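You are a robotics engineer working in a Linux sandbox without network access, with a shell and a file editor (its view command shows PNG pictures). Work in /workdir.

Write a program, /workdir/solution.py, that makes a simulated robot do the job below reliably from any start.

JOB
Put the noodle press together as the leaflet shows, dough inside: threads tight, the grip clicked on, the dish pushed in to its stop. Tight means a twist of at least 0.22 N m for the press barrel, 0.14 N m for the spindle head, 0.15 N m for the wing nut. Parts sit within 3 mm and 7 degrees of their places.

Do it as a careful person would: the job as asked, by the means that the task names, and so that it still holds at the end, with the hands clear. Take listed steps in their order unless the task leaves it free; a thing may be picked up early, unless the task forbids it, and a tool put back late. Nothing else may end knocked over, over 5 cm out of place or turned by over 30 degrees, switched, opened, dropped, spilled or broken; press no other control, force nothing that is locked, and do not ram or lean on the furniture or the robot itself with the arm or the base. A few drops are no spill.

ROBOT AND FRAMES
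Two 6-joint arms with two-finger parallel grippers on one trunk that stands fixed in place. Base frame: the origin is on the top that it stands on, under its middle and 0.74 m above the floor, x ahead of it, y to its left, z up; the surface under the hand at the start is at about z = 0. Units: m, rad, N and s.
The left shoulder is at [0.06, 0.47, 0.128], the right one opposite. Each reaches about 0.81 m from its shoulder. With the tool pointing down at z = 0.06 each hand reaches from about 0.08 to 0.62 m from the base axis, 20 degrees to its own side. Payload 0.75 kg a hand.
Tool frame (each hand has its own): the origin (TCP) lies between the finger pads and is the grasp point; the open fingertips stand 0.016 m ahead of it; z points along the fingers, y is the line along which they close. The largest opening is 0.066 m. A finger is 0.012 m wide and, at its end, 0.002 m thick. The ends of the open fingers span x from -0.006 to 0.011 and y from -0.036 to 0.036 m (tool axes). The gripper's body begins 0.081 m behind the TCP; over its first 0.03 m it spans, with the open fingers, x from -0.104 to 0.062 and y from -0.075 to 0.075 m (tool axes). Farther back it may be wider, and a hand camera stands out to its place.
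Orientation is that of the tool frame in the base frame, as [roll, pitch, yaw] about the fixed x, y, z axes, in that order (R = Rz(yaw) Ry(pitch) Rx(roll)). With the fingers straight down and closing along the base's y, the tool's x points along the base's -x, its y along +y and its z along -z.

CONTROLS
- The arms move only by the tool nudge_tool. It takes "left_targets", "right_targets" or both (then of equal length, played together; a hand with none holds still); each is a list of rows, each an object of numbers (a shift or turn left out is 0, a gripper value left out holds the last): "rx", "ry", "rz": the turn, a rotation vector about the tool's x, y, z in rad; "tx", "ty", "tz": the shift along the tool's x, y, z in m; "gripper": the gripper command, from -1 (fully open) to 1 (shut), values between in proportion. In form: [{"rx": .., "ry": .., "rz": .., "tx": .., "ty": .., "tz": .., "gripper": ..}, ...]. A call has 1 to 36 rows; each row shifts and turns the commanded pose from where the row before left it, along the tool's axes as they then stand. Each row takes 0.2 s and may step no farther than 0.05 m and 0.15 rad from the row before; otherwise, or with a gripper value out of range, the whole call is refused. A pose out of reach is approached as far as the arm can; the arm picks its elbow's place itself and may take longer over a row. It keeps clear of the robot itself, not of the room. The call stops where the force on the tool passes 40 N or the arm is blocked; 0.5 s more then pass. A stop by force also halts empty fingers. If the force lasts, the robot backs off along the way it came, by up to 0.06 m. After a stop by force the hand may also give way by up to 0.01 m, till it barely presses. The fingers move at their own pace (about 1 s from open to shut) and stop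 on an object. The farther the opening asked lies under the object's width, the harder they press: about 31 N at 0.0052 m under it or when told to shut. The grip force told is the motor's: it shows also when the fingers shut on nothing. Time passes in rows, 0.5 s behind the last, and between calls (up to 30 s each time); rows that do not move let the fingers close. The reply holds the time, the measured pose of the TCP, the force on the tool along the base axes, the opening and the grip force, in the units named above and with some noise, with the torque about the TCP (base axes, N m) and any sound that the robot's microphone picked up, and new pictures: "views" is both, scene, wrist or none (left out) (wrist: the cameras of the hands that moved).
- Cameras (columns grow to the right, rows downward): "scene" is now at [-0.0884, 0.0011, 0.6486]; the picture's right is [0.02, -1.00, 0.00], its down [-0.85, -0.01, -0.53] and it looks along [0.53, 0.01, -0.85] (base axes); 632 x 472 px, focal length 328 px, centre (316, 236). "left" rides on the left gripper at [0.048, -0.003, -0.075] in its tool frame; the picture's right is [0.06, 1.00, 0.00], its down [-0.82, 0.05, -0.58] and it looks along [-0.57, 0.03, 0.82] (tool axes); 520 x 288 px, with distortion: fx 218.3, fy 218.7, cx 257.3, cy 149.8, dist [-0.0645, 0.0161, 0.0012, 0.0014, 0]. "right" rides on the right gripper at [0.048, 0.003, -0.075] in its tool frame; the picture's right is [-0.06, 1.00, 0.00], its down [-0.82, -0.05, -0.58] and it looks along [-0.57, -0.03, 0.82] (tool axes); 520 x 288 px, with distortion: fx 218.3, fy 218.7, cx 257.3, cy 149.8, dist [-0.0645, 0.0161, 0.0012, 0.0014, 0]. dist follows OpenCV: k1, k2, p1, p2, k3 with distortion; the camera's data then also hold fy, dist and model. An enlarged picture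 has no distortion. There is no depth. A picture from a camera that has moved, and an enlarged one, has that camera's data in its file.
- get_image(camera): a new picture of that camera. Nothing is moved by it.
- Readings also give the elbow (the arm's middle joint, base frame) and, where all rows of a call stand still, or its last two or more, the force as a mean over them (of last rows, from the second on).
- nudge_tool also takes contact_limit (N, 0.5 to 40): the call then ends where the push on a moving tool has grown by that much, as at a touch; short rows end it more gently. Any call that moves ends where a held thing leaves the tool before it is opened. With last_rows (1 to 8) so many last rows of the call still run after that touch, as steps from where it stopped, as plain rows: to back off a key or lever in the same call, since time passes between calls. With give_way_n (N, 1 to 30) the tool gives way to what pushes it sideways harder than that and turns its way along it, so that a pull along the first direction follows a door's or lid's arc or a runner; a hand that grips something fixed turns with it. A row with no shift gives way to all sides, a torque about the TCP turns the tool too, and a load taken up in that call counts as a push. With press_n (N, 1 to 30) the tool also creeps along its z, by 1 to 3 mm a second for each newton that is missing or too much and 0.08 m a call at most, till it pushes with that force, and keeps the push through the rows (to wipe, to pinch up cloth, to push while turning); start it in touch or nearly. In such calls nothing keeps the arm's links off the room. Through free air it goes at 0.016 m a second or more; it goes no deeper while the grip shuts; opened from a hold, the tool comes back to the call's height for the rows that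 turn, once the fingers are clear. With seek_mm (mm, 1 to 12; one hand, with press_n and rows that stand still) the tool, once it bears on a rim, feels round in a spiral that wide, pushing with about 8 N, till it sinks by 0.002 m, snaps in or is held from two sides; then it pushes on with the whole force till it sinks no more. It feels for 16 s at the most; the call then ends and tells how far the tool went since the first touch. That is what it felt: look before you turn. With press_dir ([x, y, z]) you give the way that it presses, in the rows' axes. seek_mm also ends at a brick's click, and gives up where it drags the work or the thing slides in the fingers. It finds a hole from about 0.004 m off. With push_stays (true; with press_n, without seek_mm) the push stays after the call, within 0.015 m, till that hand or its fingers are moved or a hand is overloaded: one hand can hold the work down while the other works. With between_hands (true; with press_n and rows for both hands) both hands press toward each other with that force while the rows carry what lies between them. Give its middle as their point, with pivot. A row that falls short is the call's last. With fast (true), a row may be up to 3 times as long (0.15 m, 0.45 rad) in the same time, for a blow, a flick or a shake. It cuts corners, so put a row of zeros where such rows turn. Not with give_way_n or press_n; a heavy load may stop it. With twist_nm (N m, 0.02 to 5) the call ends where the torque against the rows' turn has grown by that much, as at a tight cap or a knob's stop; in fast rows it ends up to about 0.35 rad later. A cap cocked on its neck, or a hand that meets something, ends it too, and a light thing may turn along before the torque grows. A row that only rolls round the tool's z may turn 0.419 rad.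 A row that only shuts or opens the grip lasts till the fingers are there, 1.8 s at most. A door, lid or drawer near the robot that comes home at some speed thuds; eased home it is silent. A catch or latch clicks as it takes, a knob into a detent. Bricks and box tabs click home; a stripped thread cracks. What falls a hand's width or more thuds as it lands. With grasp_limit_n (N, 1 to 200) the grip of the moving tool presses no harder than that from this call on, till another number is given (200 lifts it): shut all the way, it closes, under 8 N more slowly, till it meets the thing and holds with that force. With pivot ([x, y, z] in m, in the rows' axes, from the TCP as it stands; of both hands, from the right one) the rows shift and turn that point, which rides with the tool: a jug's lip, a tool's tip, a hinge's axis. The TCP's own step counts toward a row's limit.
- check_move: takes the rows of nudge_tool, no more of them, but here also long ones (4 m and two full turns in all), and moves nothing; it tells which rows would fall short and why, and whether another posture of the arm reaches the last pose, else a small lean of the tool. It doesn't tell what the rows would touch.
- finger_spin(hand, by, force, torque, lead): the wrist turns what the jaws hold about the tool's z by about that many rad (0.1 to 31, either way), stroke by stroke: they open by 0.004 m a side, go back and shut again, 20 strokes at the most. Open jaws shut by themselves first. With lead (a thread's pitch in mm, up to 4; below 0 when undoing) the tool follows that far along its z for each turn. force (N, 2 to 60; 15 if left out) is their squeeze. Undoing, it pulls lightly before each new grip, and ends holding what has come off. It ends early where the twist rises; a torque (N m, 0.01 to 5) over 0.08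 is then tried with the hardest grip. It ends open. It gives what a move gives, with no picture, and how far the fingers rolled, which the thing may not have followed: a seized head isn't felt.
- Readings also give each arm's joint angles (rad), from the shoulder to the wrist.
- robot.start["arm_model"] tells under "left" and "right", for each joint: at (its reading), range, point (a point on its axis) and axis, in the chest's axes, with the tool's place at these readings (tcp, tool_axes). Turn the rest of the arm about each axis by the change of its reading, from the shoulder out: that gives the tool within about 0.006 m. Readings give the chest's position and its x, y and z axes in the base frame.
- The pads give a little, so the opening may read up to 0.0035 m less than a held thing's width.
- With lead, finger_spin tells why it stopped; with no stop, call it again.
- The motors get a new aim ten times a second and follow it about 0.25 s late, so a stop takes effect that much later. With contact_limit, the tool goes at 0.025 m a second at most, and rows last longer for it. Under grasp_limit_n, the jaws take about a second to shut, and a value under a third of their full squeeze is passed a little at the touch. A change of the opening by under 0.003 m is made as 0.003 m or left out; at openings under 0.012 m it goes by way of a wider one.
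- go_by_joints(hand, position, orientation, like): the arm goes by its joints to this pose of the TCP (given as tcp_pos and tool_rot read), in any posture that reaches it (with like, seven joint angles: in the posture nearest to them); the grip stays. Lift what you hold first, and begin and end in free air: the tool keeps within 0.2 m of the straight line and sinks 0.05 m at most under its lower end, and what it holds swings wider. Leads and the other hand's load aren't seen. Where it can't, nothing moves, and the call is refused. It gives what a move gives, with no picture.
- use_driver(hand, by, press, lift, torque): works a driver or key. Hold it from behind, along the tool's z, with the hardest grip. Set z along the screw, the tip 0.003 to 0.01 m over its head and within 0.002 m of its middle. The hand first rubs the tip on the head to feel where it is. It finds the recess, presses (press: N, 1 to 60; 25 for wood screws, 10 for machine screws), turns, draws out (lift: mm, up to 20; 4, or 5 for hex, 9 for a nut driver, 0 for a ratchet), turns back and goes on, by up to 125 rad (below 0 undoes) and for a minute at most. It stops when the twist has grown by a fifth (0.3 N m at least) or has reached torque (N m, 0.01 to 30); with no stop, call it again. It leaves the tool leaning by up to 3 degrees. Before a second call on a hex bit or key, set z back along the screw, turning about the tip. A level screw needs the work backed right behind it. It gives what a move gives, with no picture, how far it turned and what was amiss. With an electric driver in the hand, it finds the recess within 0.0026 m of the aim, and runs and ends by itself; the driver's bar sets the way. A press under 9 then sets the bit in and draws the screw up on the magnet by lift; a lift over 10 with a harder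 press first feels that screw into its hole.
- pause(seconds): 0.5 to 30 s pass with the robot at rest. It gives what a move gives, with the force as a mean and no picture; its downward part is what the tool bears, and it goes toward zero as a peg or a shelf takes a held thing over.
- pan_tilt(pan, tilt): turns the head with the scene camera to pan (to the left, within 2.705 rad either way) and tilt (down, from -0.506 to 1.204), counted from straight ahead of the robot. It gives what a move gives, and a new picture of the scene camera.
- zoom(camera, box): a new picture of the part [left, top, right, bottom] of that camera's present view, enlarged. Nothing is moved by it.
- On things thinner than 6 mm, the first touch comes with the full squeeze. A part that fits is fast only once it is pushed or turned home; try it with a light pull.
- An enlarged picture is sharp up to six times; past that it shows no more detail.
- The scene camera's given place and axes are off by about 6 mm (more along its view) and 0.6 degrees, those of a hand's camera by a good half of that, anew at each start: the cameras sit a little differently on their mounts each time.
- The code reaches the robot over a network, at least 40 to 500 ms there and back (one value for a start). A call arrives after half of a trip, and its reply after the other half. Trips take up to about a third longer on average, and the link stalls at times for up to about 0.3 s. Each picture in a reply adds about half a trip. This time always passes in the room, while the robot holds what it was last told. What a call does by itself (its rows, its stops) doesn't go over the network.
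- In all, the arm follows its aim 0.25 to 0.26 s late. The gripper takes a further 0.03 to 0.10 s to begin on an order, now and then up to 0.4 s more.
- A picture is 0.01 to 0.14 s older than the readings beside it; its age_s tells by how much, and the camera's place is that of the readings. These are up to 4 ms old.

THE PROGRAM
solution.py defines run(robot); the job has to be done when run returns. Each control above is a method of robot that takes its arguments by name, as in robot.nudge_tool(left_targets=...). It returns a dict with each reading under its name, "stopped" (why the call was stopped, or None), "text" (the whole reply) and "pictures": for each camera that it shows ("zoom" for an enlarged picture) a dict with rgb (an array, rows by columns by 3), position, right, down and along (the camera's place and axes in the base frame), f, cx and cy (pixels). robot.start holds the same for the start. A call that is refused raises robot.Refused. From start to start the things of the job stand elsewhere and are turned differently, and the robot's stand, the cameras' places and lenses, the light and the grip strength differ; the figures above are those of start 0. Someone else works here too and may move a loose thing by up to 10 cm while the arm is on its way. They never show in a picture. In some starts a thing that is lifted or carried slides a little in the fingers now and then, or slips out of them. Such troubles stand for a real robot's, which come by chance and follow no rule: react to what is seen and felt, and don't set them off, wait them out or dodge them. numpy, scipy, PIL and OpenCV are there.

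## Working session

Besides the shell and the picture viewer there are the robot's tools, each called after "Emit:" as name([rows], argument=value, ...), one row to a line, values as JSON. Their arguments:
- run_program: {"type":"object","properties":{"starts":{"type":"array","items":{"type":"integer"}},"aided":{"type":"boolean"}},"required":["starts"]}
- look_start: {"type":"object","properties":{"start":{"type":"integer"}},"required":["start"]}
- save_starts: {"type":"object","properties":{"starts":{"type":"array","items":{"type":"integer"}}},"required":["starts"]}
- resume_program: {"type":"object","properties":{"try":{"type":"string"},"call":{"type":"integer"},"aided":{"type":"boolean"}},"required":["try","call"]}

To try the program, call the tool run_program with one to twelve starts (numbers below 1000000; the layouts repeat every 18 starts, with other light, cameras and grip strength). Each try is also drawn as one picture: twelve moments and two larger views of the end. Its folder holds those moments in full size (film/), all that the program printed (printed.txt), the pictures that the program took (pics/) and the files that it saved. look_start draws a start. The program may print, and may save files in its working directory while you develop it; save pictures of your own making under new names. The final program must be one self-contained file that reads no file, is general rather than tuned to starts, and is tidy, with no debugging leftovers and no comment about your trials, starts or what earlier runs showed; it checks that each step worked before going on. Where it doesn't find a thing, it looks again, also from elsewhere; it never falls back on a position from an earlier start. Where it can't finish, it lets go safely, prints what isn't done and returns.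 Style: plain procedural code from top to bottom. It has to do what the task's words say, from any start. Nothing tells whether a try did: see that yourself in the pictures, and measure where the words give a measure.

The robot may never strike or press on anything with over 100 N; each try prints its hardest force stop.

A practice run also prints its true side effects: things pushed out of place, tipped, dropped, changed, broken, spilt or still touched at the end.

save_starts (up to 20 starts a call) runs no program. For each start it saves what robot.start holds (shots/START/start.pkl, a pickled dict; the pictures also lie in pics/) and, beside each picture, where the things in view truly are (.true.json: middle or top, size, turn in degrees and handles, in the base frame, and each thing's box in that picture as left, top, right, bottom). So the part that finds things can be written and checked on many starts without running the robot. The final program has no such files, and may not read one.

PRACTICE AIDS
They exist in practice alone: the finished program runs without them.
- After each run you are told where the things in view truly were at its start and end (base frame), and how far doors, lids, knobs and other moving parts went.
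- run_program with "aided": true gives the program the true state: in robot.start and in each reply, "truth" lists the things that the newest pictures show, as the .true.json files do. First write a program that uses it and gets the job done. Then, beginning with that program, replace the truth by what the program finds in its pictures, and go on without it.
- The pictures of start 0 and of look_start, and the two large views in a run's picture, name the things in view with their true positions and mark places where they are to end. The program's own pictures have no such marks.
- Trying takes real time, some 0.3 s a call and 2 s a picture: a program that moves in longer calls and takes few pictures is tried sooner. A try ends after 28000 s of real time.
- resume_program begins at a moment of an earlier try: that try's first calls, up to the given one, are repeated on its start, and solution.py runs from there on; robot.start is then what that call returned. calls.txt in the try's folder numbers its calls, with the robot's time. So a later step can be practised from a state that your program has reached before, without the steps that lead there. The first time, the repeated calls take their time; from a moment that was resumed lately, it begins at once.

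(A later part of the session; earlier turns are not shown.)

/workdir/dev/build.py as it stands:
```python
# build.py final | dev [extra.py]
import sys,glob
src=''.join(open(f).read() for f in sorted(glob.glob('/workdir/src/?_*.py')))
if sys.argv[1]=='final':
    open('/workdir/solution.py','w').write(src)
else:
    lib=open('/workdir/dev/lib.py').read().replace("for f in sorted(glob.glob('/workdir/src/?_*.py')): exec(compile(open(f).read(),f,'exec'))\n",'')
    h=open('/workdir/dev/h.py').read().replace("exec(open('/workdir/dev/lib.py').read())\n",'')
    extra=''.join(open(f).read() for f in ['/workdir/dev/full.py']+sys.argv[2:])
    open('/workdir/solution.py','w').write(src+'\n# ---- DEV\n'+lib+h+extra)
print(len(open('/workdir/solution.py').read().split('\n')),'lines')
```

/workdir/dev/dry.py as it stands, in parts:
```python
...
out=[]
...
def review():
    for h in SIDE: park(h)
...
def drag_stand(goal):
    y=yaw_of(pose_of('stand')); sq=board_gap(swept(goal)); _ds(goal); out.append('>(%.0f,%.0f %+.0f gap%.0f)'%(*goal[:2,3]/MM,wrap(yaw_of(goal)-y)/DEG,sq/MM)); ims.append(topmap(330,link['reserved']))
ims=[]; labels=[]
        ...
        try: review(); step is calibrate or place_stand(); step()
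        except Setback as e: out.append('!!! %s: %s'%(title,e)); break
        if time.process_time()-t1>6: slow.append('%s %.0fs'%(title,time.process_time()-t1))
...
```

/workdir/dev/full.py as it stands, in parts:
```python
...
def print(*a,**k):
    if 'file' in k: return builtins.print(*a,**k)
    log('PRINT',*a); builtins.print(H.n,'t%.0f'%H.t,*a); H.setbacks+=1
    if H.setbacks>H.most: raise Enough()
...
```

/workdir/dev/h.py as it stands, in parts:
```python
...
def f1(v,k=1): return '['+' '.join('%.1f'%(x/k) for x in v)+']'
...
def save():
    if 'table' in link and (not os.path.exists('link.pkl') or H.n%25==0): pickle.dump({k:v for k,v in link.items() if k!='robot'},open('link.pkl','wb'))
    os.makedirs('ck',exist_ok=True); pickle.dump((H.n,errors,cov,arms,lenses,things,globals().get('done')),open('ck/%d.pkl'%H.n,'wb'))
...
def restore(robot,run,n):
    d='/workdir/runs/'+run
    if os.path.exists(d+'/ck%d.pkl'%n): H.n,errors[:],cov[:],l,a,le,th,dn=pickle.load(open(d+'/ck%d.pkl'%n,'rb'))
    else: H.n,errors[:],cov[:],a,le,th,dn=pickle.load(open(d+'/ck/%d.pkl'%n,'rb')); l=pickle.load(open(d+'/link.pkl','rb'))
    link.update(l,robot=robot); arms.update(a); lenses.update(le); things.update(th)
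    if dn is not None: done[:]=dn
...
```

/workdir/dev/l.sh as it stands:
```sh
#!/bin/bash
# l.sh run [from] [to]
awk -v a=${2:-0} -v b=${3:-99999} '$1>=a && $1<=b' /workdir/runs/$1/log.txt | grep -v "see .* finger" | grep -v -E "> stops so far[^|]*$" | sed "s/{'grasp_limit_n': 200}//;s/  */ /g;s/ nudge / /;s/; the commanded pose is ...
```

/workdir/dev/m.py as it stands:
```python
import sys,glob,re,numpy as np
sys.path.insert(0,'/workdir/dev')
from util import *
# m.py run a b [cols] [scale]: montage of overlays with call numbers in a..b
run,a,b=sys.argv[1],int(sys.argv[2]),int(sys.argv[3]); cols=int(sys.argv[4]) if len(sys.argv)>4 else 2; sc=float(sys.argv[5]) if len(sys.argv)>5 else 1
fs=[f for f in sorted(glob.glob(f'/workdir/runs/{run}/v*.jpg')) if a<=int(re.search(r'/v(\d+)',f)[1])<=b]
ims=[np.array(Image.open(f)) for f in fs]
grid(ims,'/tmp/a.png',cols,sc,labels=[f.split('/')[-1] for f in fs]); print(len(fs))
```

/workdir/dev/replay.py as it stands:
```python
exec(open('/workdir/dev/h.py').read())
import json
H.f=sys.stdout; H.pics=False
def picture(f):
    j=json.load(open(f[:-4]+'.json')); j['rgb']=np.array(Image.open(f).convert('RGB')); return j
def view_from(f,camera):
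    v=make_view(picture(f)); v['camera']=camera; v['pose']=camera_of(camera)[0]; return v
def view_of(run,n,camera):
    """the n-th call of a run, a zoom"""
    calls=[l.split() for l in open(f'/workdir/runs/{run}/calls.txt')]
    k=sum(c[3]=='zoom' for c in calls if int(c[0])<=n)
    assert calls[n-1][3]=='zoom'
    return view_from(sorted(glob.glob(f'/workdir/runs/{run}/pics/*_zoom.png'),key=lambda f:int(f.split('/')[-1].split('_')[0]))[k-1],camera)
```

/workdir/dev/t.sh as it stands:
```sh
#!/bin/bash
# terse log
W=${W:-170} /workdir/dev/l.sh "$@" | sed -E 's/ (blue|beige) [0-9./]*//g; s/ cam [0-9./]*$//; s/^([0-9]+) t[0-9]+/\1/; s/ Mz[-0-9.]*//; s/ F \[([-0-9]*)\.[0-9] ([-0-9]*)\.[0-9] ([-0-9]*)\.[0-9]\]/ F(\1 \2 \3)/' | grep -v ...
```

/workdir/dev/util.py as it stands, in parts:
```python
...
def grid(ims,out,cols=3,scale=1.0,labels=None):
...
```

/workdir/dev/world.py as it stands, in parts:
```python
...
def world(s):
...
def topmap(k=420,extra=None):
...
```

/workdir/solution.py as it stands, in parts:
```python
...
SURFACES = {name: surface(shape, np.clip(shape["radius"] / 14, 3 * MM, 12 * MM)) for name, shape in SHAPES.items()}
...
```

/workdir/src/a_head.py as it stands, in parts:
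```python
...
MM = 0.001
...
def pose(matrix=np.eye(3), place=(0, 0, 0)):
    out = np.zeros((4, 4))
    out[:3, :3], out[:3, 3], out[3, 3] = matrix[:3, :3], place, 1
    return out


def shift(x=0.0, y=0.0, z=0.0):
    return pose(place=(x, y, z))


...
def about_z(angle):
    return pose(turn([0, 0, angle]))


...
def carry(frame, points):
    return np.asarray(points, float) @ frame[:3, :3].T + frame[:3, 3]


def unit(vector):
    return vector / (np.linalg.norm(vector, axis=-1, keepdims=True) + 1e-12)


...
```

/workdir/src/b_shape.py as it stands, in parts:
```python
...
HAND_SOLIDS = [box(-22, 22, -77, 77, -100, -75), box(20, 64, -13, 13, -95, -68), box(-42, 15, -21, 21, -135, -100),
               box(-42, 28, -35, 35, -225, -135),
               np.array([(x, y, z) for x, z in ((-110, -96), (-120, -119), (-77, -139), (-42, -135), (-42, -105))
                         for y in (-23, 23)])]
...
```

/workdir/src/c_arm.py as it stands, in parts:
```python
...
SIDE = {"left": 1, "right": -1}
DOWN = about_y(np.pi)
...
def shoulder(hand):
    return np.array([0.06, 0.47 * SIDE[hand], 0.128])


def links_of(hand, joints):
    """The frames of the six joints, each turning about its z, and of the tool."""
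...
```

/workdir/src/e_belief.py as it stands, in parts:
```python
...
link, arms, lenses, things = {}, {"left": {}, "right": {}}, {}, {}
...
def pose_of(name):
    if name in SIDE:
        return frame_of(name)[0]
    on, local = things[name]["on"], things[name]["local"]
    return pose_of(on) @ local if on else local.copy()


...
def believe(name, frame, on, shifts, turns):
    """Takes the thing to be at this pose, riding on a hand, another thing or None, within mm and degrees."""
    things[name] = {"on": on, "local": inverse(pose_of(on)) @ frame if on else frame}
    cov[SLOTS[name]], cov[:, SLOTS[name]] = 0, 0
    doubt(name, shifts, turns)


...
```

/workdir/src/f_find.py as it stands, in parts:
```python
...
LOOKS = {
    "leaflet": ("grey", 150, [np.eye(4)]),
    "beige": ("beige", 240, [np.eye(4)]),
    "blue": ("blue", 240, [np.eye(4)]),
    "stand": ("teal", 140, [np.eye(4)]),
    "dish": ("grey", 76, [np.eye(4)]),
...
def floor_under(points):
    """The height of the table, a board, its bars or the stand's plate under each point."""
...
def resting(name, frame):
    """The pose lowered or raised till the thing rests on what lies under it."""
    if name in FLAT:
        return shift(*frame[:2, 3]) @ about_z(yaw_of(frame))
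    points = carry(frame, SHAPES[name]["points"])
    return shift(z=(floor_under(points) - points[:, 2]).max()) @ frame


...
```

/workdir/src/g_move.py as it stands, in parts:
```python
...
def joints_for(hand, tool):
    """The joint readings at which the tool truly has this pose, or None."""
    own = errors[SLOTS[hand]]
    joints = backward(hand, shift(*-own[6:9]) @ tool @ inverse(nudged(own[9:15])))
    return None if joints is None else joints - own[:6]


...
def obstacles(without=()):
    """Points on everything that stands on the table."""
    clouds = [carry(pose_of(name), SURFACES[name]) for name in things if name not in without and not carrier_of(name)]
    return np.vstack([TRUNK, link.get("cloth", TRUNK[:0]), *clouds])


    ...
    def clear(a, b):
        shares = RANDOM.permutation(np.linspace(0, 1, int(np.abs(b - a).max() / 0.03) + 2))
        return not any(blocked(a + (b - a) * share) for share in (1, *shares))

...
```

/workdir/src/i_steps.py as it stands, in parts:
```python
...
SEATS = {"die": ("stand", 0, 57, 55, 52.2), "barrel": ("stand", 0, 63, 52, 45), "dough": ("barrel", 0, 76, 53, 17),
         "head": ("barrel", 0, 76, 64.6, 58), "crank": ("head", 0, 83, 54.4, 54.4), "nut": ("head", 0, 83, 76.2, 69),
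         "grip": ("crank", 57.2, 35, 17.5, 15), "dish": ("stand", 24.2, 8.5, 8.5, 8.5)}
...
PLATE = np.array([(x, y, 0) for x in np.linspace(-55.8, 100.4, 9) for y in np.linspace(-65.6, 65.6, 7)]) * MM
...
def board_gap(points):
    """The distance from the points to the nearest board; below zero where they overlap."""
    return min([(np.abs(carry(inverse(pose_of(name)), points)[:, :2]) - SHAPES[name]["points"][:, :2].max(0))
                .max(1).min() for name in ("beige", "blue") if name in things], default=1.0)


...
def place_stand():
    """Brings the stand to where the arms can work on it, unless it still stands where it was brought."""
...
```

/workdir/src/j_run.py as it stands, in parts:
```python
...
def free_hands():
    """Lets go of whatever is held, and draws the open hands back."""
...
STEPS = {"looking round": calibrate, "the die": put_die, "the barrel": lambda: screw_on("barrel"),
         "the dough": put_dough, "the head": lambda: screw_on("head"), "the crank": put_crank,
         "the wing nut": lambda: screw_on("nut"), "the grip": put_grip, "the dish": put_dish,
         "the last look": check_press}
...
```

View /tmp/a.png

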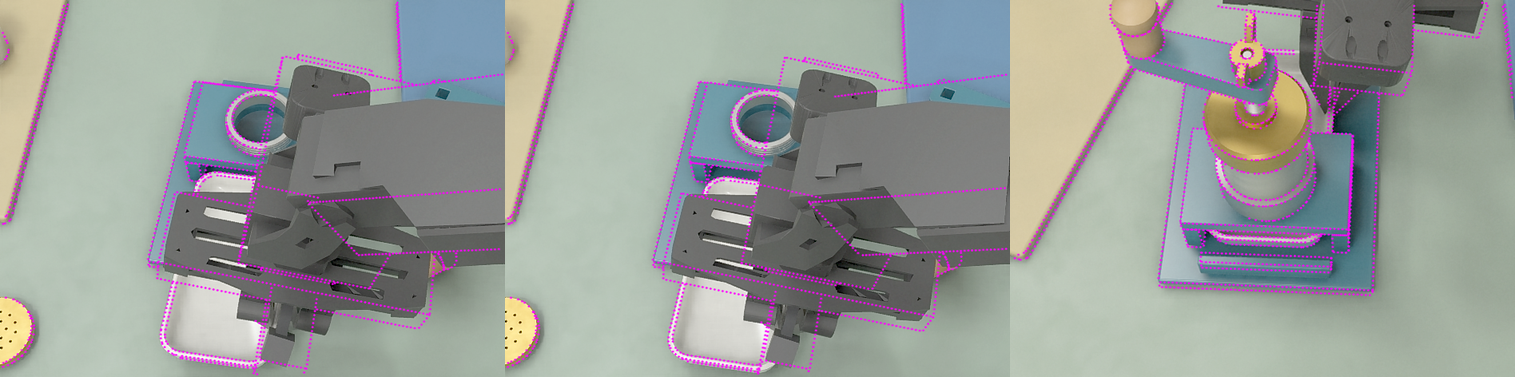

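```bash
cd /workdir && cat > dev/fuzz.py <<'E'
# planner fuzz: parts dropped / moved at random. fuzz.py first_seed last_seed
import sys
seeds=range(int(sys.argv[1]),int(sys.argv[2])); src=open('/workdir/dev/dry.py').read(); sys.argv[1:]=['[]']
exec(src[:src.index('ims=[]')]); ims=[]
def scatter(name,rng,far,toward=None):
    P=pose_of(name)[:3,3]; others=obstacles((name,'beige','blue'))
    for _ in range(200):
        c=P if toward is None else P+(toward-P)*rng.uniform(0,0.9)
        a=rng.uniform(0,6.28); c=c+far*np.sqrt(rng.uniform())*np.array([np.cos(a),np.sin(a),0])
        if toward is None: F=shift(c[0],c[1],0)@about_z(rng.uniform(-.4,.4))@pose(pose_of(name))
        else:
            rests=[r for r in LOOKS[name][2] if (r[2,2]>-0.9 or rng.uniform()<0.2) and not 0.8<r[2,2]<0.999 and not (name=='dough' and r[2,2]<0.5)]
            F=shift(c[0],c[1],0)@about_z(rng.uniform(0,6.28))@rests[rng.integers(len(rests))]
        if name=='stand' and board_gap(carry(F,PLATE))<0.003: continue
        F=resting(name,F); pts=carry(F,SURFACES[name])
        if pts[:,0].min()<0.05 or pts[:,0].max()>0.6 or np.abs(pts[:,1]).max()>0.6: continue
        if name!='stand' and np.ptp(floor_under(pts))>MM: continue
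        if np.linalg.norm(pts[::5,None,:2]-others[None,::3,:2],axis=2).min()>0.012:
            believe(name,F,None,1,1); out.append('{%s@%.0f,%.0f%s}'%(name,*F[:2,3]/0.01,'' if F[2,2]>0.9 else ' lying' if F[2,2]>-0.9 else ' upside')); return
NAMES=dict(zip(list(STEPS)[1:],SEATS))
for seed in seeds:
    rng=np.random.default_rng(seed); s=seed%18
    world(s); out.clear(); t=time.process_time(); bad=False
    for h in SIDE: arms[h]['joints']=joints_for(h,pose(DOWN,[0.25,0.5*SIDE[h],0.28]))
    for n in rng.choice(['stand',*SEATS],3,replace=False): scatter(n,rng,0.1)
    for title,step in STEPS.items():
        if title in NAMES and title!='the die' and rng.uniform()<0.4: scatter(NAMES[title],rng,0.08,pose_of('stand')[:3,3])
        for attempt in range(8):
            try:
                if attempt: free_hands()
                review(); step is calibrate or place_stand(); step(); break
            except Setback as e:
                out.append('!!! %s: %s'%(title,e)); bad=True
                if attempt==0: pickle.dump((errors,cov,{k:v for k,v in link.items() if k!='robot'},arms,lenses,things),open('/tmp/fz%d.pkl'%seed,'wb'))
                if any(n not in things for n in SEATS) or attempt==3: attempt=9; break
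        if attempt==9: out.append('FAILED'); Image.fromarray(topmap(500,link['reserved'])).save('/tmp/fz%d.png'%seed); break
    print(seed,'L%d'%s,' '.join(out).replace(' >','>') if bad else 'ok','| %.0fs'%(time.process_time()-t),flush=True)
E
python dev/build.py dev && (nohup python dev/fuzz.py 0 80 > /tmp/fuzz0.txt 2>&1 &) ; sleep 75; cat /tmp/fuzz0.txt
```

```text
2301 lines
0 L0 ok | 40s
1 L1 ok | 32s
```

Emit:
run_program(starts=[14,15,16,17])

```text
start 14: the program ran to its end; ended at 1074 s after 566 calls; force stops 0; side effects: none; picture: runs/040_start14/film.png
truly, at the start (base frame, m): noodle press stand middle [0.375, -0.035, 0.028], turned -106.0 degrees; noodle die middle [0.163, 0.118, 0.005], turned 33.0 degrees; dough roll middle [0.316, 0.33, 0.027], turned 72.0 degrees; crank middle [0.324, -0.22, 0.022], turned 110.0 degrees; noodle dish middle [0.422, -0.438, 0.018], turned 79.0 degrees; press barrel middle [0.298, 0.152, 0.036], turned 19.0 degrees; spindle head middle [0.397, 0.205, 0.037], turned 175.0 degrees; wing nut middle [0.192, -0.002, 0.009], turned -67.0 degrees; crank grip middle [0.187, -0.2, 0.011], turned 156.0 degrees; beige prep board middle [0.346, 0.21, 0.004], turned -90.0 degrees; blue prep board middle [0.35, -0.384, 0.008], turned -83.0 degrees; noodle press leaflet middle [0.593, -0.075, 0.133], turned -90.0 degrees
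truly, at the end (base frame, m): noodle press stand middle [0.298, -0.056, 0.028], turned -114.0 degrees; dough roll middle [0.319, -0.065, 0.081], turned -125.0 degrees; crank middle [0.309, -0.09, 0.174], turned -112.0 degrees; noodle dish middle [0.297, -0.055, 0.018], turned 66.0 degrees; press barrel middle [0.319, -0.065, 0.082], turned 46.0 degrees; spindle head middle [0.319, -0.065, 0.143], turned 69.0 degrees; wing nut middle [0.319, -0.065, 0.182], turned 30.0 degrees; crank grip middle [0.298, -0.117, 0.189], turned -140.0 degrees; napkin middle [0.344, 0.503, 0.019], its own corners [[0.339, 0.517, 0.001], [0.279, 0.432, 0.001], [0.434, 0.466, 0.001], [0.398, 0.63, -0.017]], 23% lying open; blue prep board middle [0.35, -0.384, 0.008], turned -83.0 degrees; beige prep board middle [0.346, 0.21, 0.004], turned -90.0 degrees
566 t1073 The noodle press is put together.

start 15: the program ran to its end; ended at 1103 s after 524 calls; force stops 0; side effects: none; picture: runs/040_start15/film.png
truly, at the start (base frame, m): noodle press stand middle [0.427, 0.025, 0.028], turned -106.0 degrees; noodle die middle [0.268, 0.042, 0.005], turned -146.0 degrees; dough roll middle [0.338, 0.196, 0.024], turned 87.0 degrees; crank middle [0.336, -0.082, 0.01], turned 4.0 degrees; noodle dish middle [0.433, -0.388, 0.018], turned 26.0 degrees; press barrel middle [0.379, 0.323, 0.036], turned -7.0 degrees; spindle head middle [0.457, 0.341, 0.037], turned 174.0 degrees; wing nut middle [0.236, -0.4, 0.009], turned -180.0 degrees; crank grip middle [0.24, -0.217, 0.011], turned -171.0 degrees; blue prep board middle [0.403, -0.261, 0.008], turned -93.0 degrees; beige prep board middle [0.401, 0.345, 0.004], turned -94.0 degrees; noodle press leaflet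 middle [0.645, 0.019, 0.133], turned -89.0 degrees
truly, at the end (base frame, m): noodle press stand middle [0.279, 0.058, 0.028], turned -99.0 degrees; noodle die middle [0.301, 0.054, 0.057], turned -174.0 degrees; dough roll middle [0.301, 0.054, 0.081], turned 74.0 degrees; crank middle [0.307, 0.082, 0.173], turned 78.0 degrees; noodle dish middle [0.433, -0.388, 0.018], turned 26.0 degrees; press barrel middle [0.301, 0.054, 0.082], turned 150.0 degrees; spindle head middle [0.301, 0.054, 0.143], turned 78.0 degrees; wing nut middle [0.229, -0.438, 0.008], turned 143.0 degrees; crank grip middle [0.24, -0.217, 0.011], turned -171.0 degrees; blue prep board middle [0.403, -0.261, 0.008], turned -93.0 degrees; napkin middle [0.393, 0.603, 0.019], its own corners [[0.388, 0.617, 0.001], [0.329, 0.532, 0.001], [0.484, 0.566, 0.001], [0.448, 0.73, -0.017]], 23% lying open; beige prep board middle [0.401, 0.345, 0.004], turned -94.0 degrees
301 t653 the crank: the crank is not where it was
473 t989 the wing nut: the nut does not go in
488 t1033 the wing nut: the right arm fell short
497 t1050 the wing nut: the right arm fell short
506 t1068 the wing nut: the right arm fell short
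515 t1085 the wing nut: the right arm fell short
524 t1103 the wing nut: the right arm fell short

start 16: the program ran to its end; ended at 1217 s after 650 calls; force stops 0; side effects: none; picture: runs/040_start16/film.png
truly, at the start (base frame, m): noodle press stand middle [0.357, 0.08, 0.028], turned -60.0 degrees; noodle die middle [0.399, 0.434, 0.013], turned -79.0 degrees; dough roll middle [0.218, 0.412, 0.023], turned 41.0 degrees; crank middle [0.193, -0.136, 0.023], turned 144.0 degrees; noodle dish middle [0.374, -0.373, 0.018], turned 70.0 degrees; press barrel middle [0.287, 0.303, 0.036], turned -178.0 degrees; spindle head middle [0.398, 0.315, 0.049], turned 90.0 degrees; wing nut middle [0.415, -0.171, 0.016], turned -90.0 degrees; crank grip middle [0.229, 0.057, 0.011], turned -54.0 degrees; blue prep board middle [0.322, -0.253, 0.008], turned -90.0 degrees; beige prep board middle [0.348, 0.36, 0.004], turned -90.0 degrees; noodle press leaflet middle [0.592, 0.056, 0.133], turned -87.0 degrees
truly, at the end (base frame, m): noodle press stand middle [0.357, 0.08, 0.028], turned -60.0 degrees; noodle die middle [0.375, 0.091, 0.057], turned -52.0 degrees; dough roll middle [0.376, 0.091, 0.081], turned 113.0 degrees; crank middle [0.374, 0.119, 0.174], turned 94.0 degrees; noodle dish middle [0.375, -0.372, 0.018], turned 70.0 degrees; press barrel middle [0.376, 0.091, 0.082], turned 90.0 degrees; spindle head middle [0.376, 0.091, 0.143], turned 96.0 degrees; wing nut middle [0.376, 0.091, 0.182], turned 93.0 degrees; crank grip middle [0.372, 0.147, 0.19], turned 50.0 degrees; beige prep board middle [0.348, 0.36, 0.004], turned -90.0 degrees; napkin middle [0.343, 0.653, 0.019], its own corners [[0.338, 0.667, 0.001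], [0.279, 0.582, 0.001], [0.434, 0.616, 0.001], [0.398, 0.78, -0.017]], 23% lying open; blue prep board middle [0.323, -0.252, 0.008], turned -90.0 degrees
518 t989 the grip: the grip does not sit in its place: 1.3 mm aside, 4.0 mm up, 8.5 degrees
527 t1007 the grip: the grip is not where it was
546 t1038 the grip: the grip is not where it was
565 t1070 the grip: the grip is not where it was
584 t1102 the grip: the grip is not where it was
600 t1134 the grip: the grip is not where it was
650 t1216 the grip: the grip is not where it was

start 17: the program ran to its end; ended at 1351 s after 643 calls; force stops 0; side effects: none; picture: runs/040_start17/film.png
truly, at the start (base frame, m): noodle press stand middle [0.384, 0.048, 0.028], turned 88.0 degrees; noodle die middle [0.287, 0.235, 0.013], turned -23.0 degrees; dough roll middle [0.109, 0.225, 0.019], turned 5.0 degrees; crank middle [0.206, -0.205, 0.025], turned -133.0 degrees; noodle dish middle [0.228, -0.36, 0.018], turned -156.0 degrees; press barrel middle [0.335, 0.406, 0.036], turned 124.0 degrees; spindle head middle [0.407, 0.312, 0.049], turned 91.0 degrees; wing nut middle [0.219, 0.01, 0.009], turned 112.0 degrees; crank grip middle [0.364, -0.378, 0.019], turned -44.0 degrees; blue prep board middle [0.304, -0.253, 0.008], turned -110.0 degrees; noodle press leaflet middle [0.591, 0.097, 0.133], turned -89.0 degrees; beige prep board middle [0.356, 0.356, 0.004], turned -89.0 degrees
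truly, at the end (base frame, m): noodle press stand middle [0.228, 0.013, 0.028], turned 94.0 degrees; noodle die middle [0.205, 0.011, 0.057], turned -174.0 degrees; crank middle [0.187, 0.032, 0.174], turned 131.0 degrees; noodle dish middle [0.229, 0.013, 0.018], turned 94.0 degrees; press barrel middle [0.206, 0.011, 0.082], turned -172.0 degrees; spindle head middle [0.206, 0.011, 0.143], turned -48.0 degrees; wing nut middle [0.206, 0.011, 0.183], turned -62.0 degrees; crank grip middle [0.168, 0.054, 0.189], turned 31.0 degrees; napkin middle [0.344, 0.653, 0.019], its own corners [[0.339, 0.667, 0.001], [0.279, 0.582, 0.001], [0.434, 0.616, 0.001], [0.398, 0.78, -0.017]], 23% lying open; beige prep board middle [0.356, 0.356, 0.004], turned -89.0 degrees; blue prep board middle [0.304, -0.253, 0.008], turned -110.0 degrees
361 t752 the wing nut: the nut is not between the fingers
547 t1153 the grip: the grip does not sit in its place: 1.3 mm aside, -4.2 mm up, 1.8 degrees
643 t1349 The noodle press is put together.
```

```bash
cd /workdir; grep -E "DO |PRINT|STEP|MISFIT" runs/040_start15/log.txt | awk '$1>285' | cut -c1-120 | head -40; W=150 dev/t.sh 040_start15 398 430 | grep -v finger | cut -c1-140; W=250 dev/t.sh 040_start15 470 489 | grep -v finger | cut -c1-230
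```

```text
293 t631   DO lower crank 
293 t631   DO take crank L-55 c3.7
301 t653 PRINT the crank: the crank is not where it was
306 t664   DO locate  crank
316 t685   DO lower crank 
316 t685   DO take crank R+90 c0.0
327 t715   DO set_down crank [175.8 -91.2 11.4] z[28.6 -49.6]^ yaw-150
337 t738   DO take crank R-55 c0.4
347 t761   DO set_down crank [116.1 -134.8 0.0] z[0.0 0.0]^ yaw32
358 t787   DO take crank R-30 c0.6
405 t875   DO release_on crank
409 t882   MISFIT crank [0.7 1.2 4.2] True
409 t882 STEP the wing nut
412 t888   DO lower nut 
412 t888   DO take nut R-70 c1.2
473 t989 PRINT the wing nut: the nut does not go in
473 t989   DO put_away nut
483 t1021   DO locate  nut
484 t1021   DO lower nut 
484 t1021   DO take nut R+90 c4.2
488 t1033 PRINT the wing nut: the right arm fell short
493 t1041   DO lower nut 
493 t1041   DO take nut R+90 c4.1
497 t1050 PRINT the wing nut: the right arm fell short
502 t1058   DO lower nut 
502 t1058   DO take nut R+90 c4.0
506 t1068 PRINT the wing nut: the right arm fell short
511 t1075   DO lower nut 
511 t1075   DO take nut R+90 c4.0
515 t1085 PRINT the wing nut: the right arm fell short
520 t1093   DO lower nut 
520 t1093   DO take nut R+90 c4.0
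524 t1103 PRINT the wing nut: the right arm fell short

398 R 4 [304.3 46.7 208.5] z[5.7 28.6]v yaw-101 F(-7 -13 -6) w21.2/33 
399 R 4 [302.9 46.7 200.3] z[5.4 28.5]v yaw-101 F(3 4 3) w21.2/33 
400 R 4 [303.8 45.6 197.5] z[5.8 28.5]v yaw-101 F(5 10 0) w21.2/33 
401 R 4 [302.5 46.6 191.3] z[5.5 28.7]v yaw-101 F(1 1 4) w21.2/33 
402 R 4 [303.1 47.1 188.2] z[5.6 28.8]v yaw-101 F(-0 -1 5) w21.2/32 
403 R 4 [303.7 46.6 180.5] z[5.6 28.5]v yaw-101 F(-0 0 5) w21.2/33 
404 R 4 [304.0 46.5 177.6] z[5.8 28.4]v yaw-101 F(3 4 10) w21.2/34 
405 see right crank 0.81/0.1
405 see right head 0.77/0.5
405 DO release_on crank
406 R 4 [304.2 46.8 177.5] z[5.8 28.4]v yaw-101 F(-1 -5 1) w21.2/33 
407 R 1 [304.5 46.6 177.4] z[5.8 28.4]v yaw-101 F(0 0 0) w39.2/0 
408 R 7 [300.5 29.6 209.3] z[6.0 28.8]v yaw-101 F(7 14 2) w39.2/0 
409 see right stand 0.89/0.2 head 0.78/0.2 crank 0.90/1.6
409 MISFIT crank [0.7 1.2 4.2] True
409 STEP the wing nut
410 R 22 [246.8 -502.3 279.4] z[0.3 1.7]v yaw180 F(4 0 4) w39.2/0 
412 see scene stand 0.72/0.2 head 0.81/0.2 barrel 0.71/0.1 crank 0.89/0.5
412 see scene stand 0.71/0.0 dish 0.74/0.1 head 0.88/0.0 barrel 0.64/0.1 grip 0.80/0.1 nut 0.73/0.0
412 DO lower nut 
412 DO take nut R-70 c1.2
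413 R 1 [246.5 -502.3 279.1] z[0.2 1.7]v yaw180 F(0 0 -1) w60.2/0 
414 R 18 [237.6 -378.6 81.5] z[0.1 -20.4]v yaw-90 F(1 0 3) w60.2/0 
415 see right nut 0.85/1.5
416 R 7 [237.0 -388.7 44.5] z[0.7 -20.0]v yaw-90 F(-0 1 4) w60.2/0 
417 see right nut 0.91/0.6
418 R 6 [240.3 -397.9 17.7] z[1.2 -19.9]v yaw-90 F(-0 1 3) w60.2/0 
419 R 4 [239.2 -397.5 17.4] z[1.1 -19.6]v yaw-90 F(5 3 -4) w60.2/0 
420 R 1 [237.6 -398.4 17.5] z[1.0 -19.6]v yaw-91 F(5 4 0) w38.5/33 
421 R 7 [236.5 -399.1 51.9] z[0.9 -19.6]v yaw-91 F(-0 0 -6) w38.5/33 
422 see right nut 0.95/0.7
423 R 27 [295.3 43.3 214.7] z[50.8 17.5]v yaw-161 F(-1 -12 -0) w38.5/33 
424 see right nut 0.89/0.2
424 see right head 0.67/0.5 crank 0.79/0.9
425 R 4 [295.9 45.6 214.1] z[50.9 18.0]v yaw-162 F(0 9 0) w38.5/33 
426 R 4 [295.9 45.3 213.0] z[50.7 18.1]v yaw-163 F(-0 5 0) w38.5/33 
427 R 4 [296.2 45.0 212.7] z[50.8 18.0]v yaw-162 F(1 9 0) w38.5/32 
428 see right nut 0.88/0.1
428 see right head 0.68/0.3 crank 0.82/0.5
429 R 4 [296.0 46.2 204.3] z[50.7 18.0]v yaw-162 F(-0 1 3) w38.5/33 
430 R 4 [296.5 45.9 204.9] z[50.8 17.9]v yaw-163 F(1 11 -2) w38.5/33 


470 R 3 [296.1 44.6 206.1] z[51.8 18.7]v yaw-165 F(0 1 3) w38.5/33 
471 R 4 [296.3 44.5 203.1] z[51.9 18.5]v yaw-166 F(-1 -3 5) w38.5/33 
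472 R 4 [296.5 44.9 202.8] z[52.0 18.6]v yaw-166 F(-1 -2 6) w38.5/33 
473 see right nut 0.88/0.2
473 see right head 0.66/0.2 crank 0.87/0.2
473 PRINT the wing nut: the nut does not go in
473 DO put_away nut
474 R 8 [295.9 45.6 242.7] z[51.9 18.8]v yaw-165 F(0 -0 -5) w38.5/33 
475 R 36 [238.0 -465.8 78.8] z[-0.5 -32.9]v yaw-102 F(4 5 -2) w38.5/33 
476 R 6 [239.0 -398.1 75.5] z[1.0 -18.2]v yaw-91 F(0 -0 -4) w38.5/33 
477 R 30 {press_n: 2, press_dir: [-0.31693451608985856, 0.02052806978324522, 0.9482252426833306]} [242.4 -393.8 62.8] z[2.0 -17.1]v yaw-91 F(2 0 4) w38.5/33 
478 R 1 [242.1 -393.6 62.7] z[1.9 -17.0]v yaw-91 F(-1 1 -1) w66.0/0 
479 R 1 [242.1 -393.7 62.7] z[1.9 -17.0]v yaw-91 F(-0 1 -1) w66.0/0 
480 R 9 [238.6 -379.2 107.5] z[1.5 -17.5]v yaw-91 F(1 -0 -6) w66.0/0 
481 R 17 [248.5 -498.6 279.5] z[-0.0 0.6]v yaw-180 F(0 1 -5) w66.0/0 
483 see scene stand 0.72/0.1 head 0.78/0.1 barrel 0.71/0.1 crank 0.88/0.1
483 see scene stand 0.71/0.0 dish 0.75/0.1 head 0.88/0.0 barrel 0.62/0.0 grip 0.80/0.0
483 DO locate nut
484 see scene nut 0.77/0.0
484 DO lower nut 
484 DO take nut R+90 c4.2
485 R 1 [248.1 -498.8 280.7] z[0.1 0.7]v yaw-180 F(-2 1 -5) w49.0/0 
486 R 13 [210.7 -436.5 90.3] z[15.2 -11.9]v yaw-128 F(3 0 3) w49.0/0 
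487 see right nut 0.78/2.1
488 R 8 [216.2 -439.0 72.4] z[15.0 -12.0]v yaw-128 F(-1 2 3) w49.0/0 
488 > right hand out of reach, approached as far as the arm can: row 4 (row 4: the arm would meet the robots body; short by 0.009 m and 0.0 rad)
488 PRINT the wing nut: the right arm fell short
489 R 1 [216.0 -439.4 72.0] z[14.8 -12.2]v yaw-128 F(-0 0 1) w65.8/0 
```

```bash
cd /workdir && grep -c ok /tmp/fuzz0.txt; grep -v " ok " /tmp/fuzz0.txt | sed -E 's/[a-z]+:[LR][-+][0-9]+\([0-9.]*\)//g; s/\[[LR] [-0-9.]*\]//g; s/ +/ /g' | cut -c1-420
```

```text
71
35 L17 {stand@39,6} {grip@36,-40 lying} {barrel@41,37 lying} >(21,18 LYING) >(200,13 +0 gap22) {dough@16,14} {crank@14,-9 upside} !!! the crank: no arm can move the crank on !!! the crank: no arm can move the crank on !!! the crank: no arm can move the crank on !!! the crank: no arm can move the crank on FAILED | 33s
45 L9 {nut@21,-27 lying} {dish@35,-37} {head@31,16 lying} >(54,-47) >(260,-37 +0 gap72) {barrel@30,24} {head@21,9 lying} !!! the wing nut: no arm can move the nut on !!! the wing nut: no arm can move the nut on !!! the wing nut: no arm can move the nut on !!! the wing nut: no arm can move the nut on FAILED | 35s
```

```bash
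cd /workdir && W=150 dev/t.sh 040_start15 430 448 | grep -v finger | cut -c1-140;  python dev/m.py 040_start15 422 450 3 0.8
```

```text
430 R 4 [296.5 45.9 204.9] z[50.8 17.9]v yaw-163 F(1 11 -2) w38.5/33 
431 R 4 [296.8 44.6 208.9] z[50.9 18.0]v yaw-163 F(2 10 -3) w38.5/33 
432 see right nut 0.90/0.0
432 see right head 0.75/0.3 crank 0.86/0.2
433 R 4 [296.9 46.2 204.7] z[50.8 18.1]v yaw-164 F(-1 2 3) w38.5/33 
434 R 4 [296.9 46.2 204.5] z[50.9 18.4]v yaw-164 F(-0 4 5) w38.5/33 
435 R 4 [296.7 45.8 204.0] z[51.2 18.3]v yaw-165 F(-0 4 6) w38.5/33 
436 see right nut 0.90/0.1
436 see right head 0.63/0.5 crank 0.82/0.5
437 R 4 [296.4 43.2 213.1] z[51.1 18.2]v yaw-164 F(-0 0 -6) w38.5/33 
438 R 4 [296.2 44.1 214.8] z[51.1 18.3]v yaw-163 F(-3 -12 -0) w38.5/33 
439 see right nut 0.93/0.1
439 see right head 0.75/0.2 crank 0.82/0.2
440 R 4 [296.3 45.6 211.7] z[51.0 18.5]v yaw-164 F(-0 1 4) w38.5/33 
441 R 4 [296.8 45.0 209.1] z[51.1 18.2]v yaw-163 F(-0 -2 0) w38.5/33 
442 see right nut 0.92/0.0
442 see right head 0.73/0.2 crank 0.85/0.2
443 R 4 [297.5 44.4 209.5] z[51.2 18.0]v yaw-163 F(1 13 -1) w38.5/34 
444 R 4 [296.3 44.1 207.4] z[51.0 18.4]v yaw-163 F(3 14 -0) w38.5/33 
445 R 4 [296.4 44.7 203.9] z[51.0 18.3]v yaw-162 F(0 -1 3) w38.5/33 
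446 R 4 [296.3 44.9 202.8] z[51.0 18.6]v yaw-162 F(-1 1 6) w38.5/33 
447 R 4 [296.4 44.9 202.7] z[51.2 18.8]v yaw-163 F(-1 1 7) w38.5/33 
448 see right nut 0.89/0.1
448 see right head 0.53/0.2 crank 0.79/0.2

9
```

View /tmp/a.png

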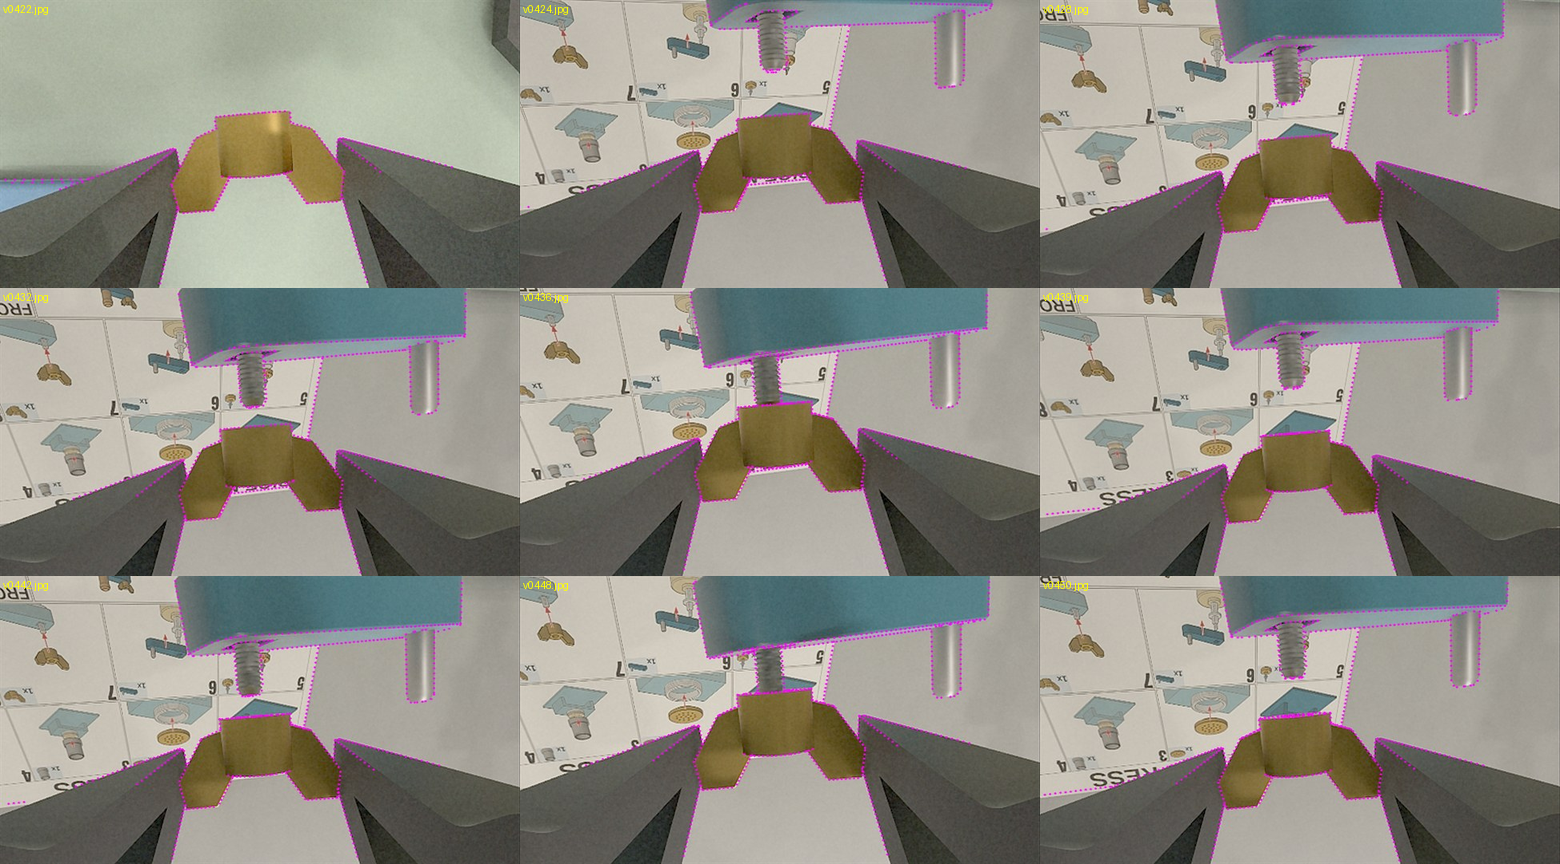

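```bash
cd /workdir && W=150 dev/t.sh 040_start16 508 548 | grep -v finger | cut -c1-150;  python dev/m.py 040_start16 510 546 4 0.6
```

```text
508 L 4 [373.1 150.9 217.5] z[-6.8 -50.6]v yaw-94 F(-4 0 -2) w21.7/33 
509 L 4 [374.2 150.6 214.6] z[-6.8 -50.5]v yaw-94 F(0 -1 4) w21.7/33 
510 L 4 [374.0 150.8 211.4] z[-6.7 -50.7]v yaw-94 F(1 0 6) w21.7/33 
511 L 4 [374.0 150.2 206.0] z[-7.0 -50.7]v yaw-93 F(0 -0 4) w21.7/33 
512 L 4 [373.6 150.0 202.4] z[-6.8 -50.8]v yaw-94 F(0 -2 5) w21.7/33 
513 L 4 [373.7 149.9 202.1] z[-6.9 -50.9]v yaw-95 F(-1 1 8) w21.7/33 
514 see left grip 0.60/5.9
514 see left stand 0.55/0.6 head 0.79/0.4 barrel 0.72/0.5 crank 0.68/0.3 nut 0.69/0.3
514 DO release_on grip
515 L 4 [373.4 149.9 202.2] z[-6.8 -50.9]v yaw-94 F(-1 -0 2) w21.7/33 
516 L 1 [372.8 151.0 199.3] z[-7.1 -50.6]v yaw-95 F(-1 0 1) w39.8/0 
517 L 8 [377.5 182.1 216.1] z[-7.1 -50.5]v yaw-95 F(-0 -0 -7) w39.8/0 
518 see left stand 0.57/0.8 head 0.79/0.5 barrel 0.75/0.6 crank 0.68/0.4 grip 0.49/2.3 nut 0.73/0.3
518 MISFIT grip [1.3 4.0 8.5] False
518 PRINT the grip: the grip does not sit in its place: 1.3 mm aside, 4.0 mm up, 8.5 degrees
519 L 1 [377.3 181.9 217.2] z[-7.2 -50.5]v yaw-95 F(-2 -0 -5) w57.8/0 
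520 L 8 [382.2 225.7 238.5] z[-7.3 -50.6]v yaw-95 F(0 -1 -6) w57.8/0 
521 L 21 [249.0 499.2 281.5] z[0.5 -0.9]v yaw-180 F(4 -1 3) w57.8/0 
523 see scene stand 0.67/0.1 head 0.79/0.1 barrel 0.77/0.1 crank 0.85/0.1 grip 0.48/1.7 nut 0.89/0.2
523 see scene stand 0.73/0.1 dish 0.83/0.2
523 DO lower grip 
523 DO take grip L+15 c0.2
524 L 1 [249.1 499.8 281.5] z[0.2 -0.7]v yaw-180 F(2 -2 1) w41.8/0 
525 L 20 [373.2 146.4 227.3] z[-0.6 -5.7]v yaw-96 F(-5 7 -2) w41.8/0 
526 L 4 [373.4 142.8 230.3] z[-0.8 -5.9]v yaw-96 F(-9 10 -5) w41.8/0 
527 see left stand 0.83/0.6 crank 0.73/0.9 grip 0.56/4.0
527 PRINT the grip: the grip is not where it was
528 L 1 [371.7 141.4 231.3] z[-0.9 -5.8]v yaw-96 F(-9 9 -6) w59.7/0 
529 L 9 [372.6 145.1 279.6] z[-1.1 -5.8]v yaw-96 F(-8 7 -7) w59.7/0 
530 L 20 [248.7 500.3 280.1] z[0.3 -0.6]v yaw-180 F(6 -1 4) w59.7/0 
532 see scene stand 0.67/0.0 head 0.78/0.0 barrel 0.76/0.0 crank 0.81/0.1 grip 0.57/0.5 nut 0.86/0.1
532 see scene stand 0.71/0.0 dish 0.84/0.1
532 DO locate grip
533 DO locate grip
534 DO search grip
535 L 17 [202.0 123.5 226.5] z[0.2 0.9]v yaw170 F(-2 9 -4) w59.7/0 
536 see left stand 0.62/0.7 head 0.70/0.6 barrel 0.61/0.7 crank 0.64/0.6 nut 0.76/0.6
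537 DO locate grip
541 see left grip 0.96/0.0
541 DO lower grip 
541 DO take grip L+45 c0.8
542 L 1 [201.9 120.7 227.2] z[0.3 0.6]v yaw170 F(-0 3 -2) w41.8/0 
543 L 23 [390.5 281.9 77.9] z[8.7 -37.2]v yaw104 F(2 -1 4) w41.8/0 
544 L 4 [392.5 286.5 78.7] z[9.5 -36.8]v yaw105 F(8 -2 -3) w41.8/0 
545 see left stand 0.47/1.9
546 see left stand 0.45/0.2
546 PRINT the grip: the grip is not where it was
547 L 1 [392.0 288.3 78.0] z[9.6 -36.4]v yaw105 F(7 -1 -3) w59.7/0 
548 L 10 [383.8 319.4 116.8] z[9.5 -36.5]v yaw105 F(1 -0 -6) w59.7/0 

6
```

View /tmp/a.png

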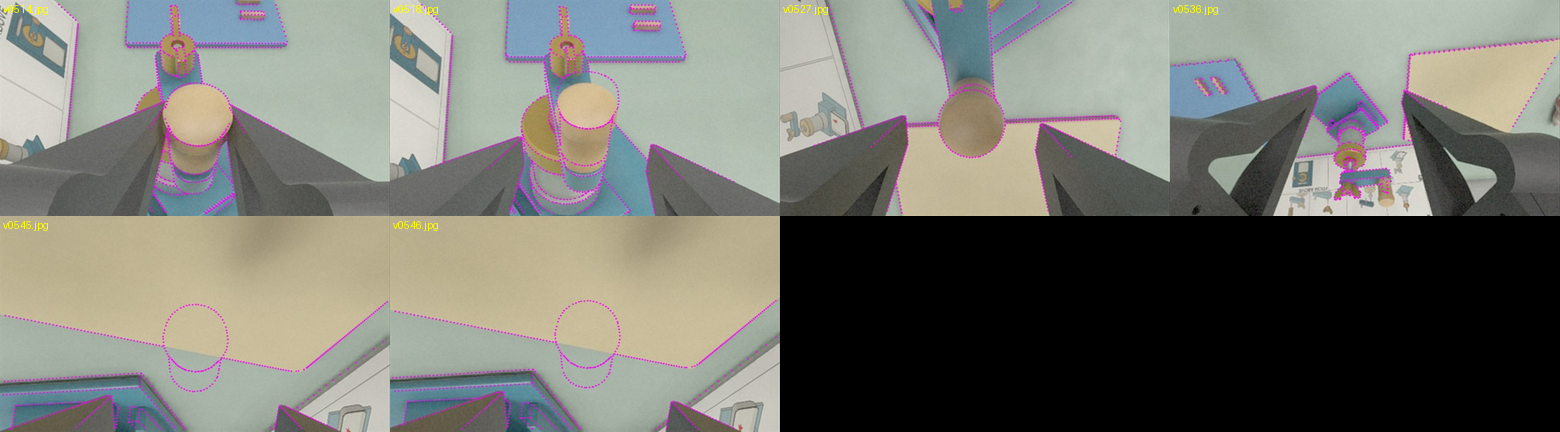

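```bash
cd /workdir && grep -h "robot.s body\|out of reach" runs/03[5-9]*/log.txt runs/04*/log.txt | cut -c1-200 | sort | uniq | head; cat > /tmp/t2.py <<'E'
exec(open('/workdir/dev/replay.py').read())
from util import *
for run,n in (('038_start10',316),('040_start15',488),('040_start15',418),('040_start15',486)):
    restore(None,run,n); j=arms['right']['joints']; L=links_of('right',j); T=L[6]
    print(run,n,j.round(2),'tool',f1(T[:3,3],MM),'wrist',f1(L[4][:3,3],MM),'elbow',f1(L[2][:3,3],MM))
    for k,s in enumerate(HAND_SOLIDS):
        P=carry(T,s*MM); sh=shoulder('right'); u=unit(L[2][:3,3]-sh); t=((P-sh)@u).clip(0,.306)
        d=np.linalg.norm(P-sh-t[:,None]*u,axis=1); r=np.linalg.norm((P-sh)[:,:2],axis=1)
        print('   ',k,'upper %.0f (at %.0f)'%(d.min()/MM,t[d.argmin()]/MM),'axis %.0f z %.0f'%(r.min()/MM,P[r.argmin(),2]/MM))
E
python /tmp/t2.py; python - <<'E'
import sys; sys.path.insert(0,'/workdir/dev')
from util import *
import glob
ims=[np.array(Image.open(f).convert('RGB')) for f in ['/tmp/fz35.png','/tmp/fz45.png',sorted(glob.glob('/workdir/runs/040_start15/film/*'))[-1]]]
grid(ims,'/tmp/a.png',3,0.9)
E
grep -c ok /tmp/fuzz0.txt; grep -c FAILED /tmp/fuzz0.txt
```

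```text
316 t688     > right hand out of reach, approached as far as the arm can: row 8 (row 8: the arm would meet the robot's body; short by 0.004 m and 0.017 rad)
488 t1033     > right hand out of reach, approached as far as the arm can: row 4 (row 4: the arm would meet the robot's body; short by 0.009 m and 0.0 rad)
497 t1050     > right hand out of reach, approached as far as the arm can: row 5 (row 5: the arm would meet the robot's body; short by 0.01 m and 0.0 rad)
506 t1068     > right hand out of reach, approached as far as the arm can: row 5 (row 5: the arm would meet the robot's body; short by 0.007 m and 0.0 rad)
515 t1085     > right hand out of reach, approached as far as the arm can: row 4 (row 4: the arm would meet the robot's body; short by 0.005 m and 0.0 rad)
524 t1103     > right hand out of reach, approached as far as the arm can: row 6 (row 6: the arm would meet the robot's body; short by 0.007 m and 0.0 rad)
038_start10 316 [-0.03 -0.61  2.41 -0.01  1.98 -0.55] tool [110.5 -473.6 179.6] wrist [229.2 -475.7 340.5] elbow [-62.9 -465.8 408.1]
    0 upper 116 (at 115) axis 72 z 274
    1 upper 98 (at 114) axis 48 z 271
    2 upper 142 (at 97) axis 91 z 274
    3 upper 164 (at 131) axis 98 z 313
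    4 upper 175 (at 58) axis 138 z 249
040_start15 488 [ 0.62 -0.63  2.71 -0.38  1.04 -0.08] tool [214.8 -438.1 70.8] wrist [168.8 -392.4 260.0] elbow [-44.8 -544.8 405.5]
    0 upper 103 (at 0) axis 102 z 118
    1 upper 89 (at 0) axis 84 z 159
    2 upper 124 (at 0) axis 117 z 192
    3 upper 117 (at 12) axis 101 z 188
    4 upper 177 (at 0) axis 172 z 190
040_start15 418 [ 0.68 -0.08  2.51 -0.34  0.99 -0.65] tool [238.3 -397.9 19.4] wrist [240.1 -323.9 205.2] elbow [87.4 -447.7 431.9]
    0 upper 133 (at 0) axis 130 z 97
    1 upper 171 (at 0) axis 169 z 106
    2 upper 185 (at 11) axis 185 z 118
    3 upper 169 (at 47) axis 173 z 155
    4 upper 219 (at 0) axis 217 z 101
040_start15 486 [ 0.66 -0.69  2.67 -0.36  1.14 -0.08] tool [209.5 -435.9 88.3] wrist [162.6 -390.4 277.3] elbow [-54.7 -558.9 397.3]
    0 upper 101 (at 0) axis 101 z 135
    1 upper 87 (at 0) axis 78 z 176
    2 upper 126 (at 0) axis 114 z 209
    3 upper 123 (at 22) axis 98 z 205
    4 upper 178 (at 0) axis 169 z 207
73
2
```

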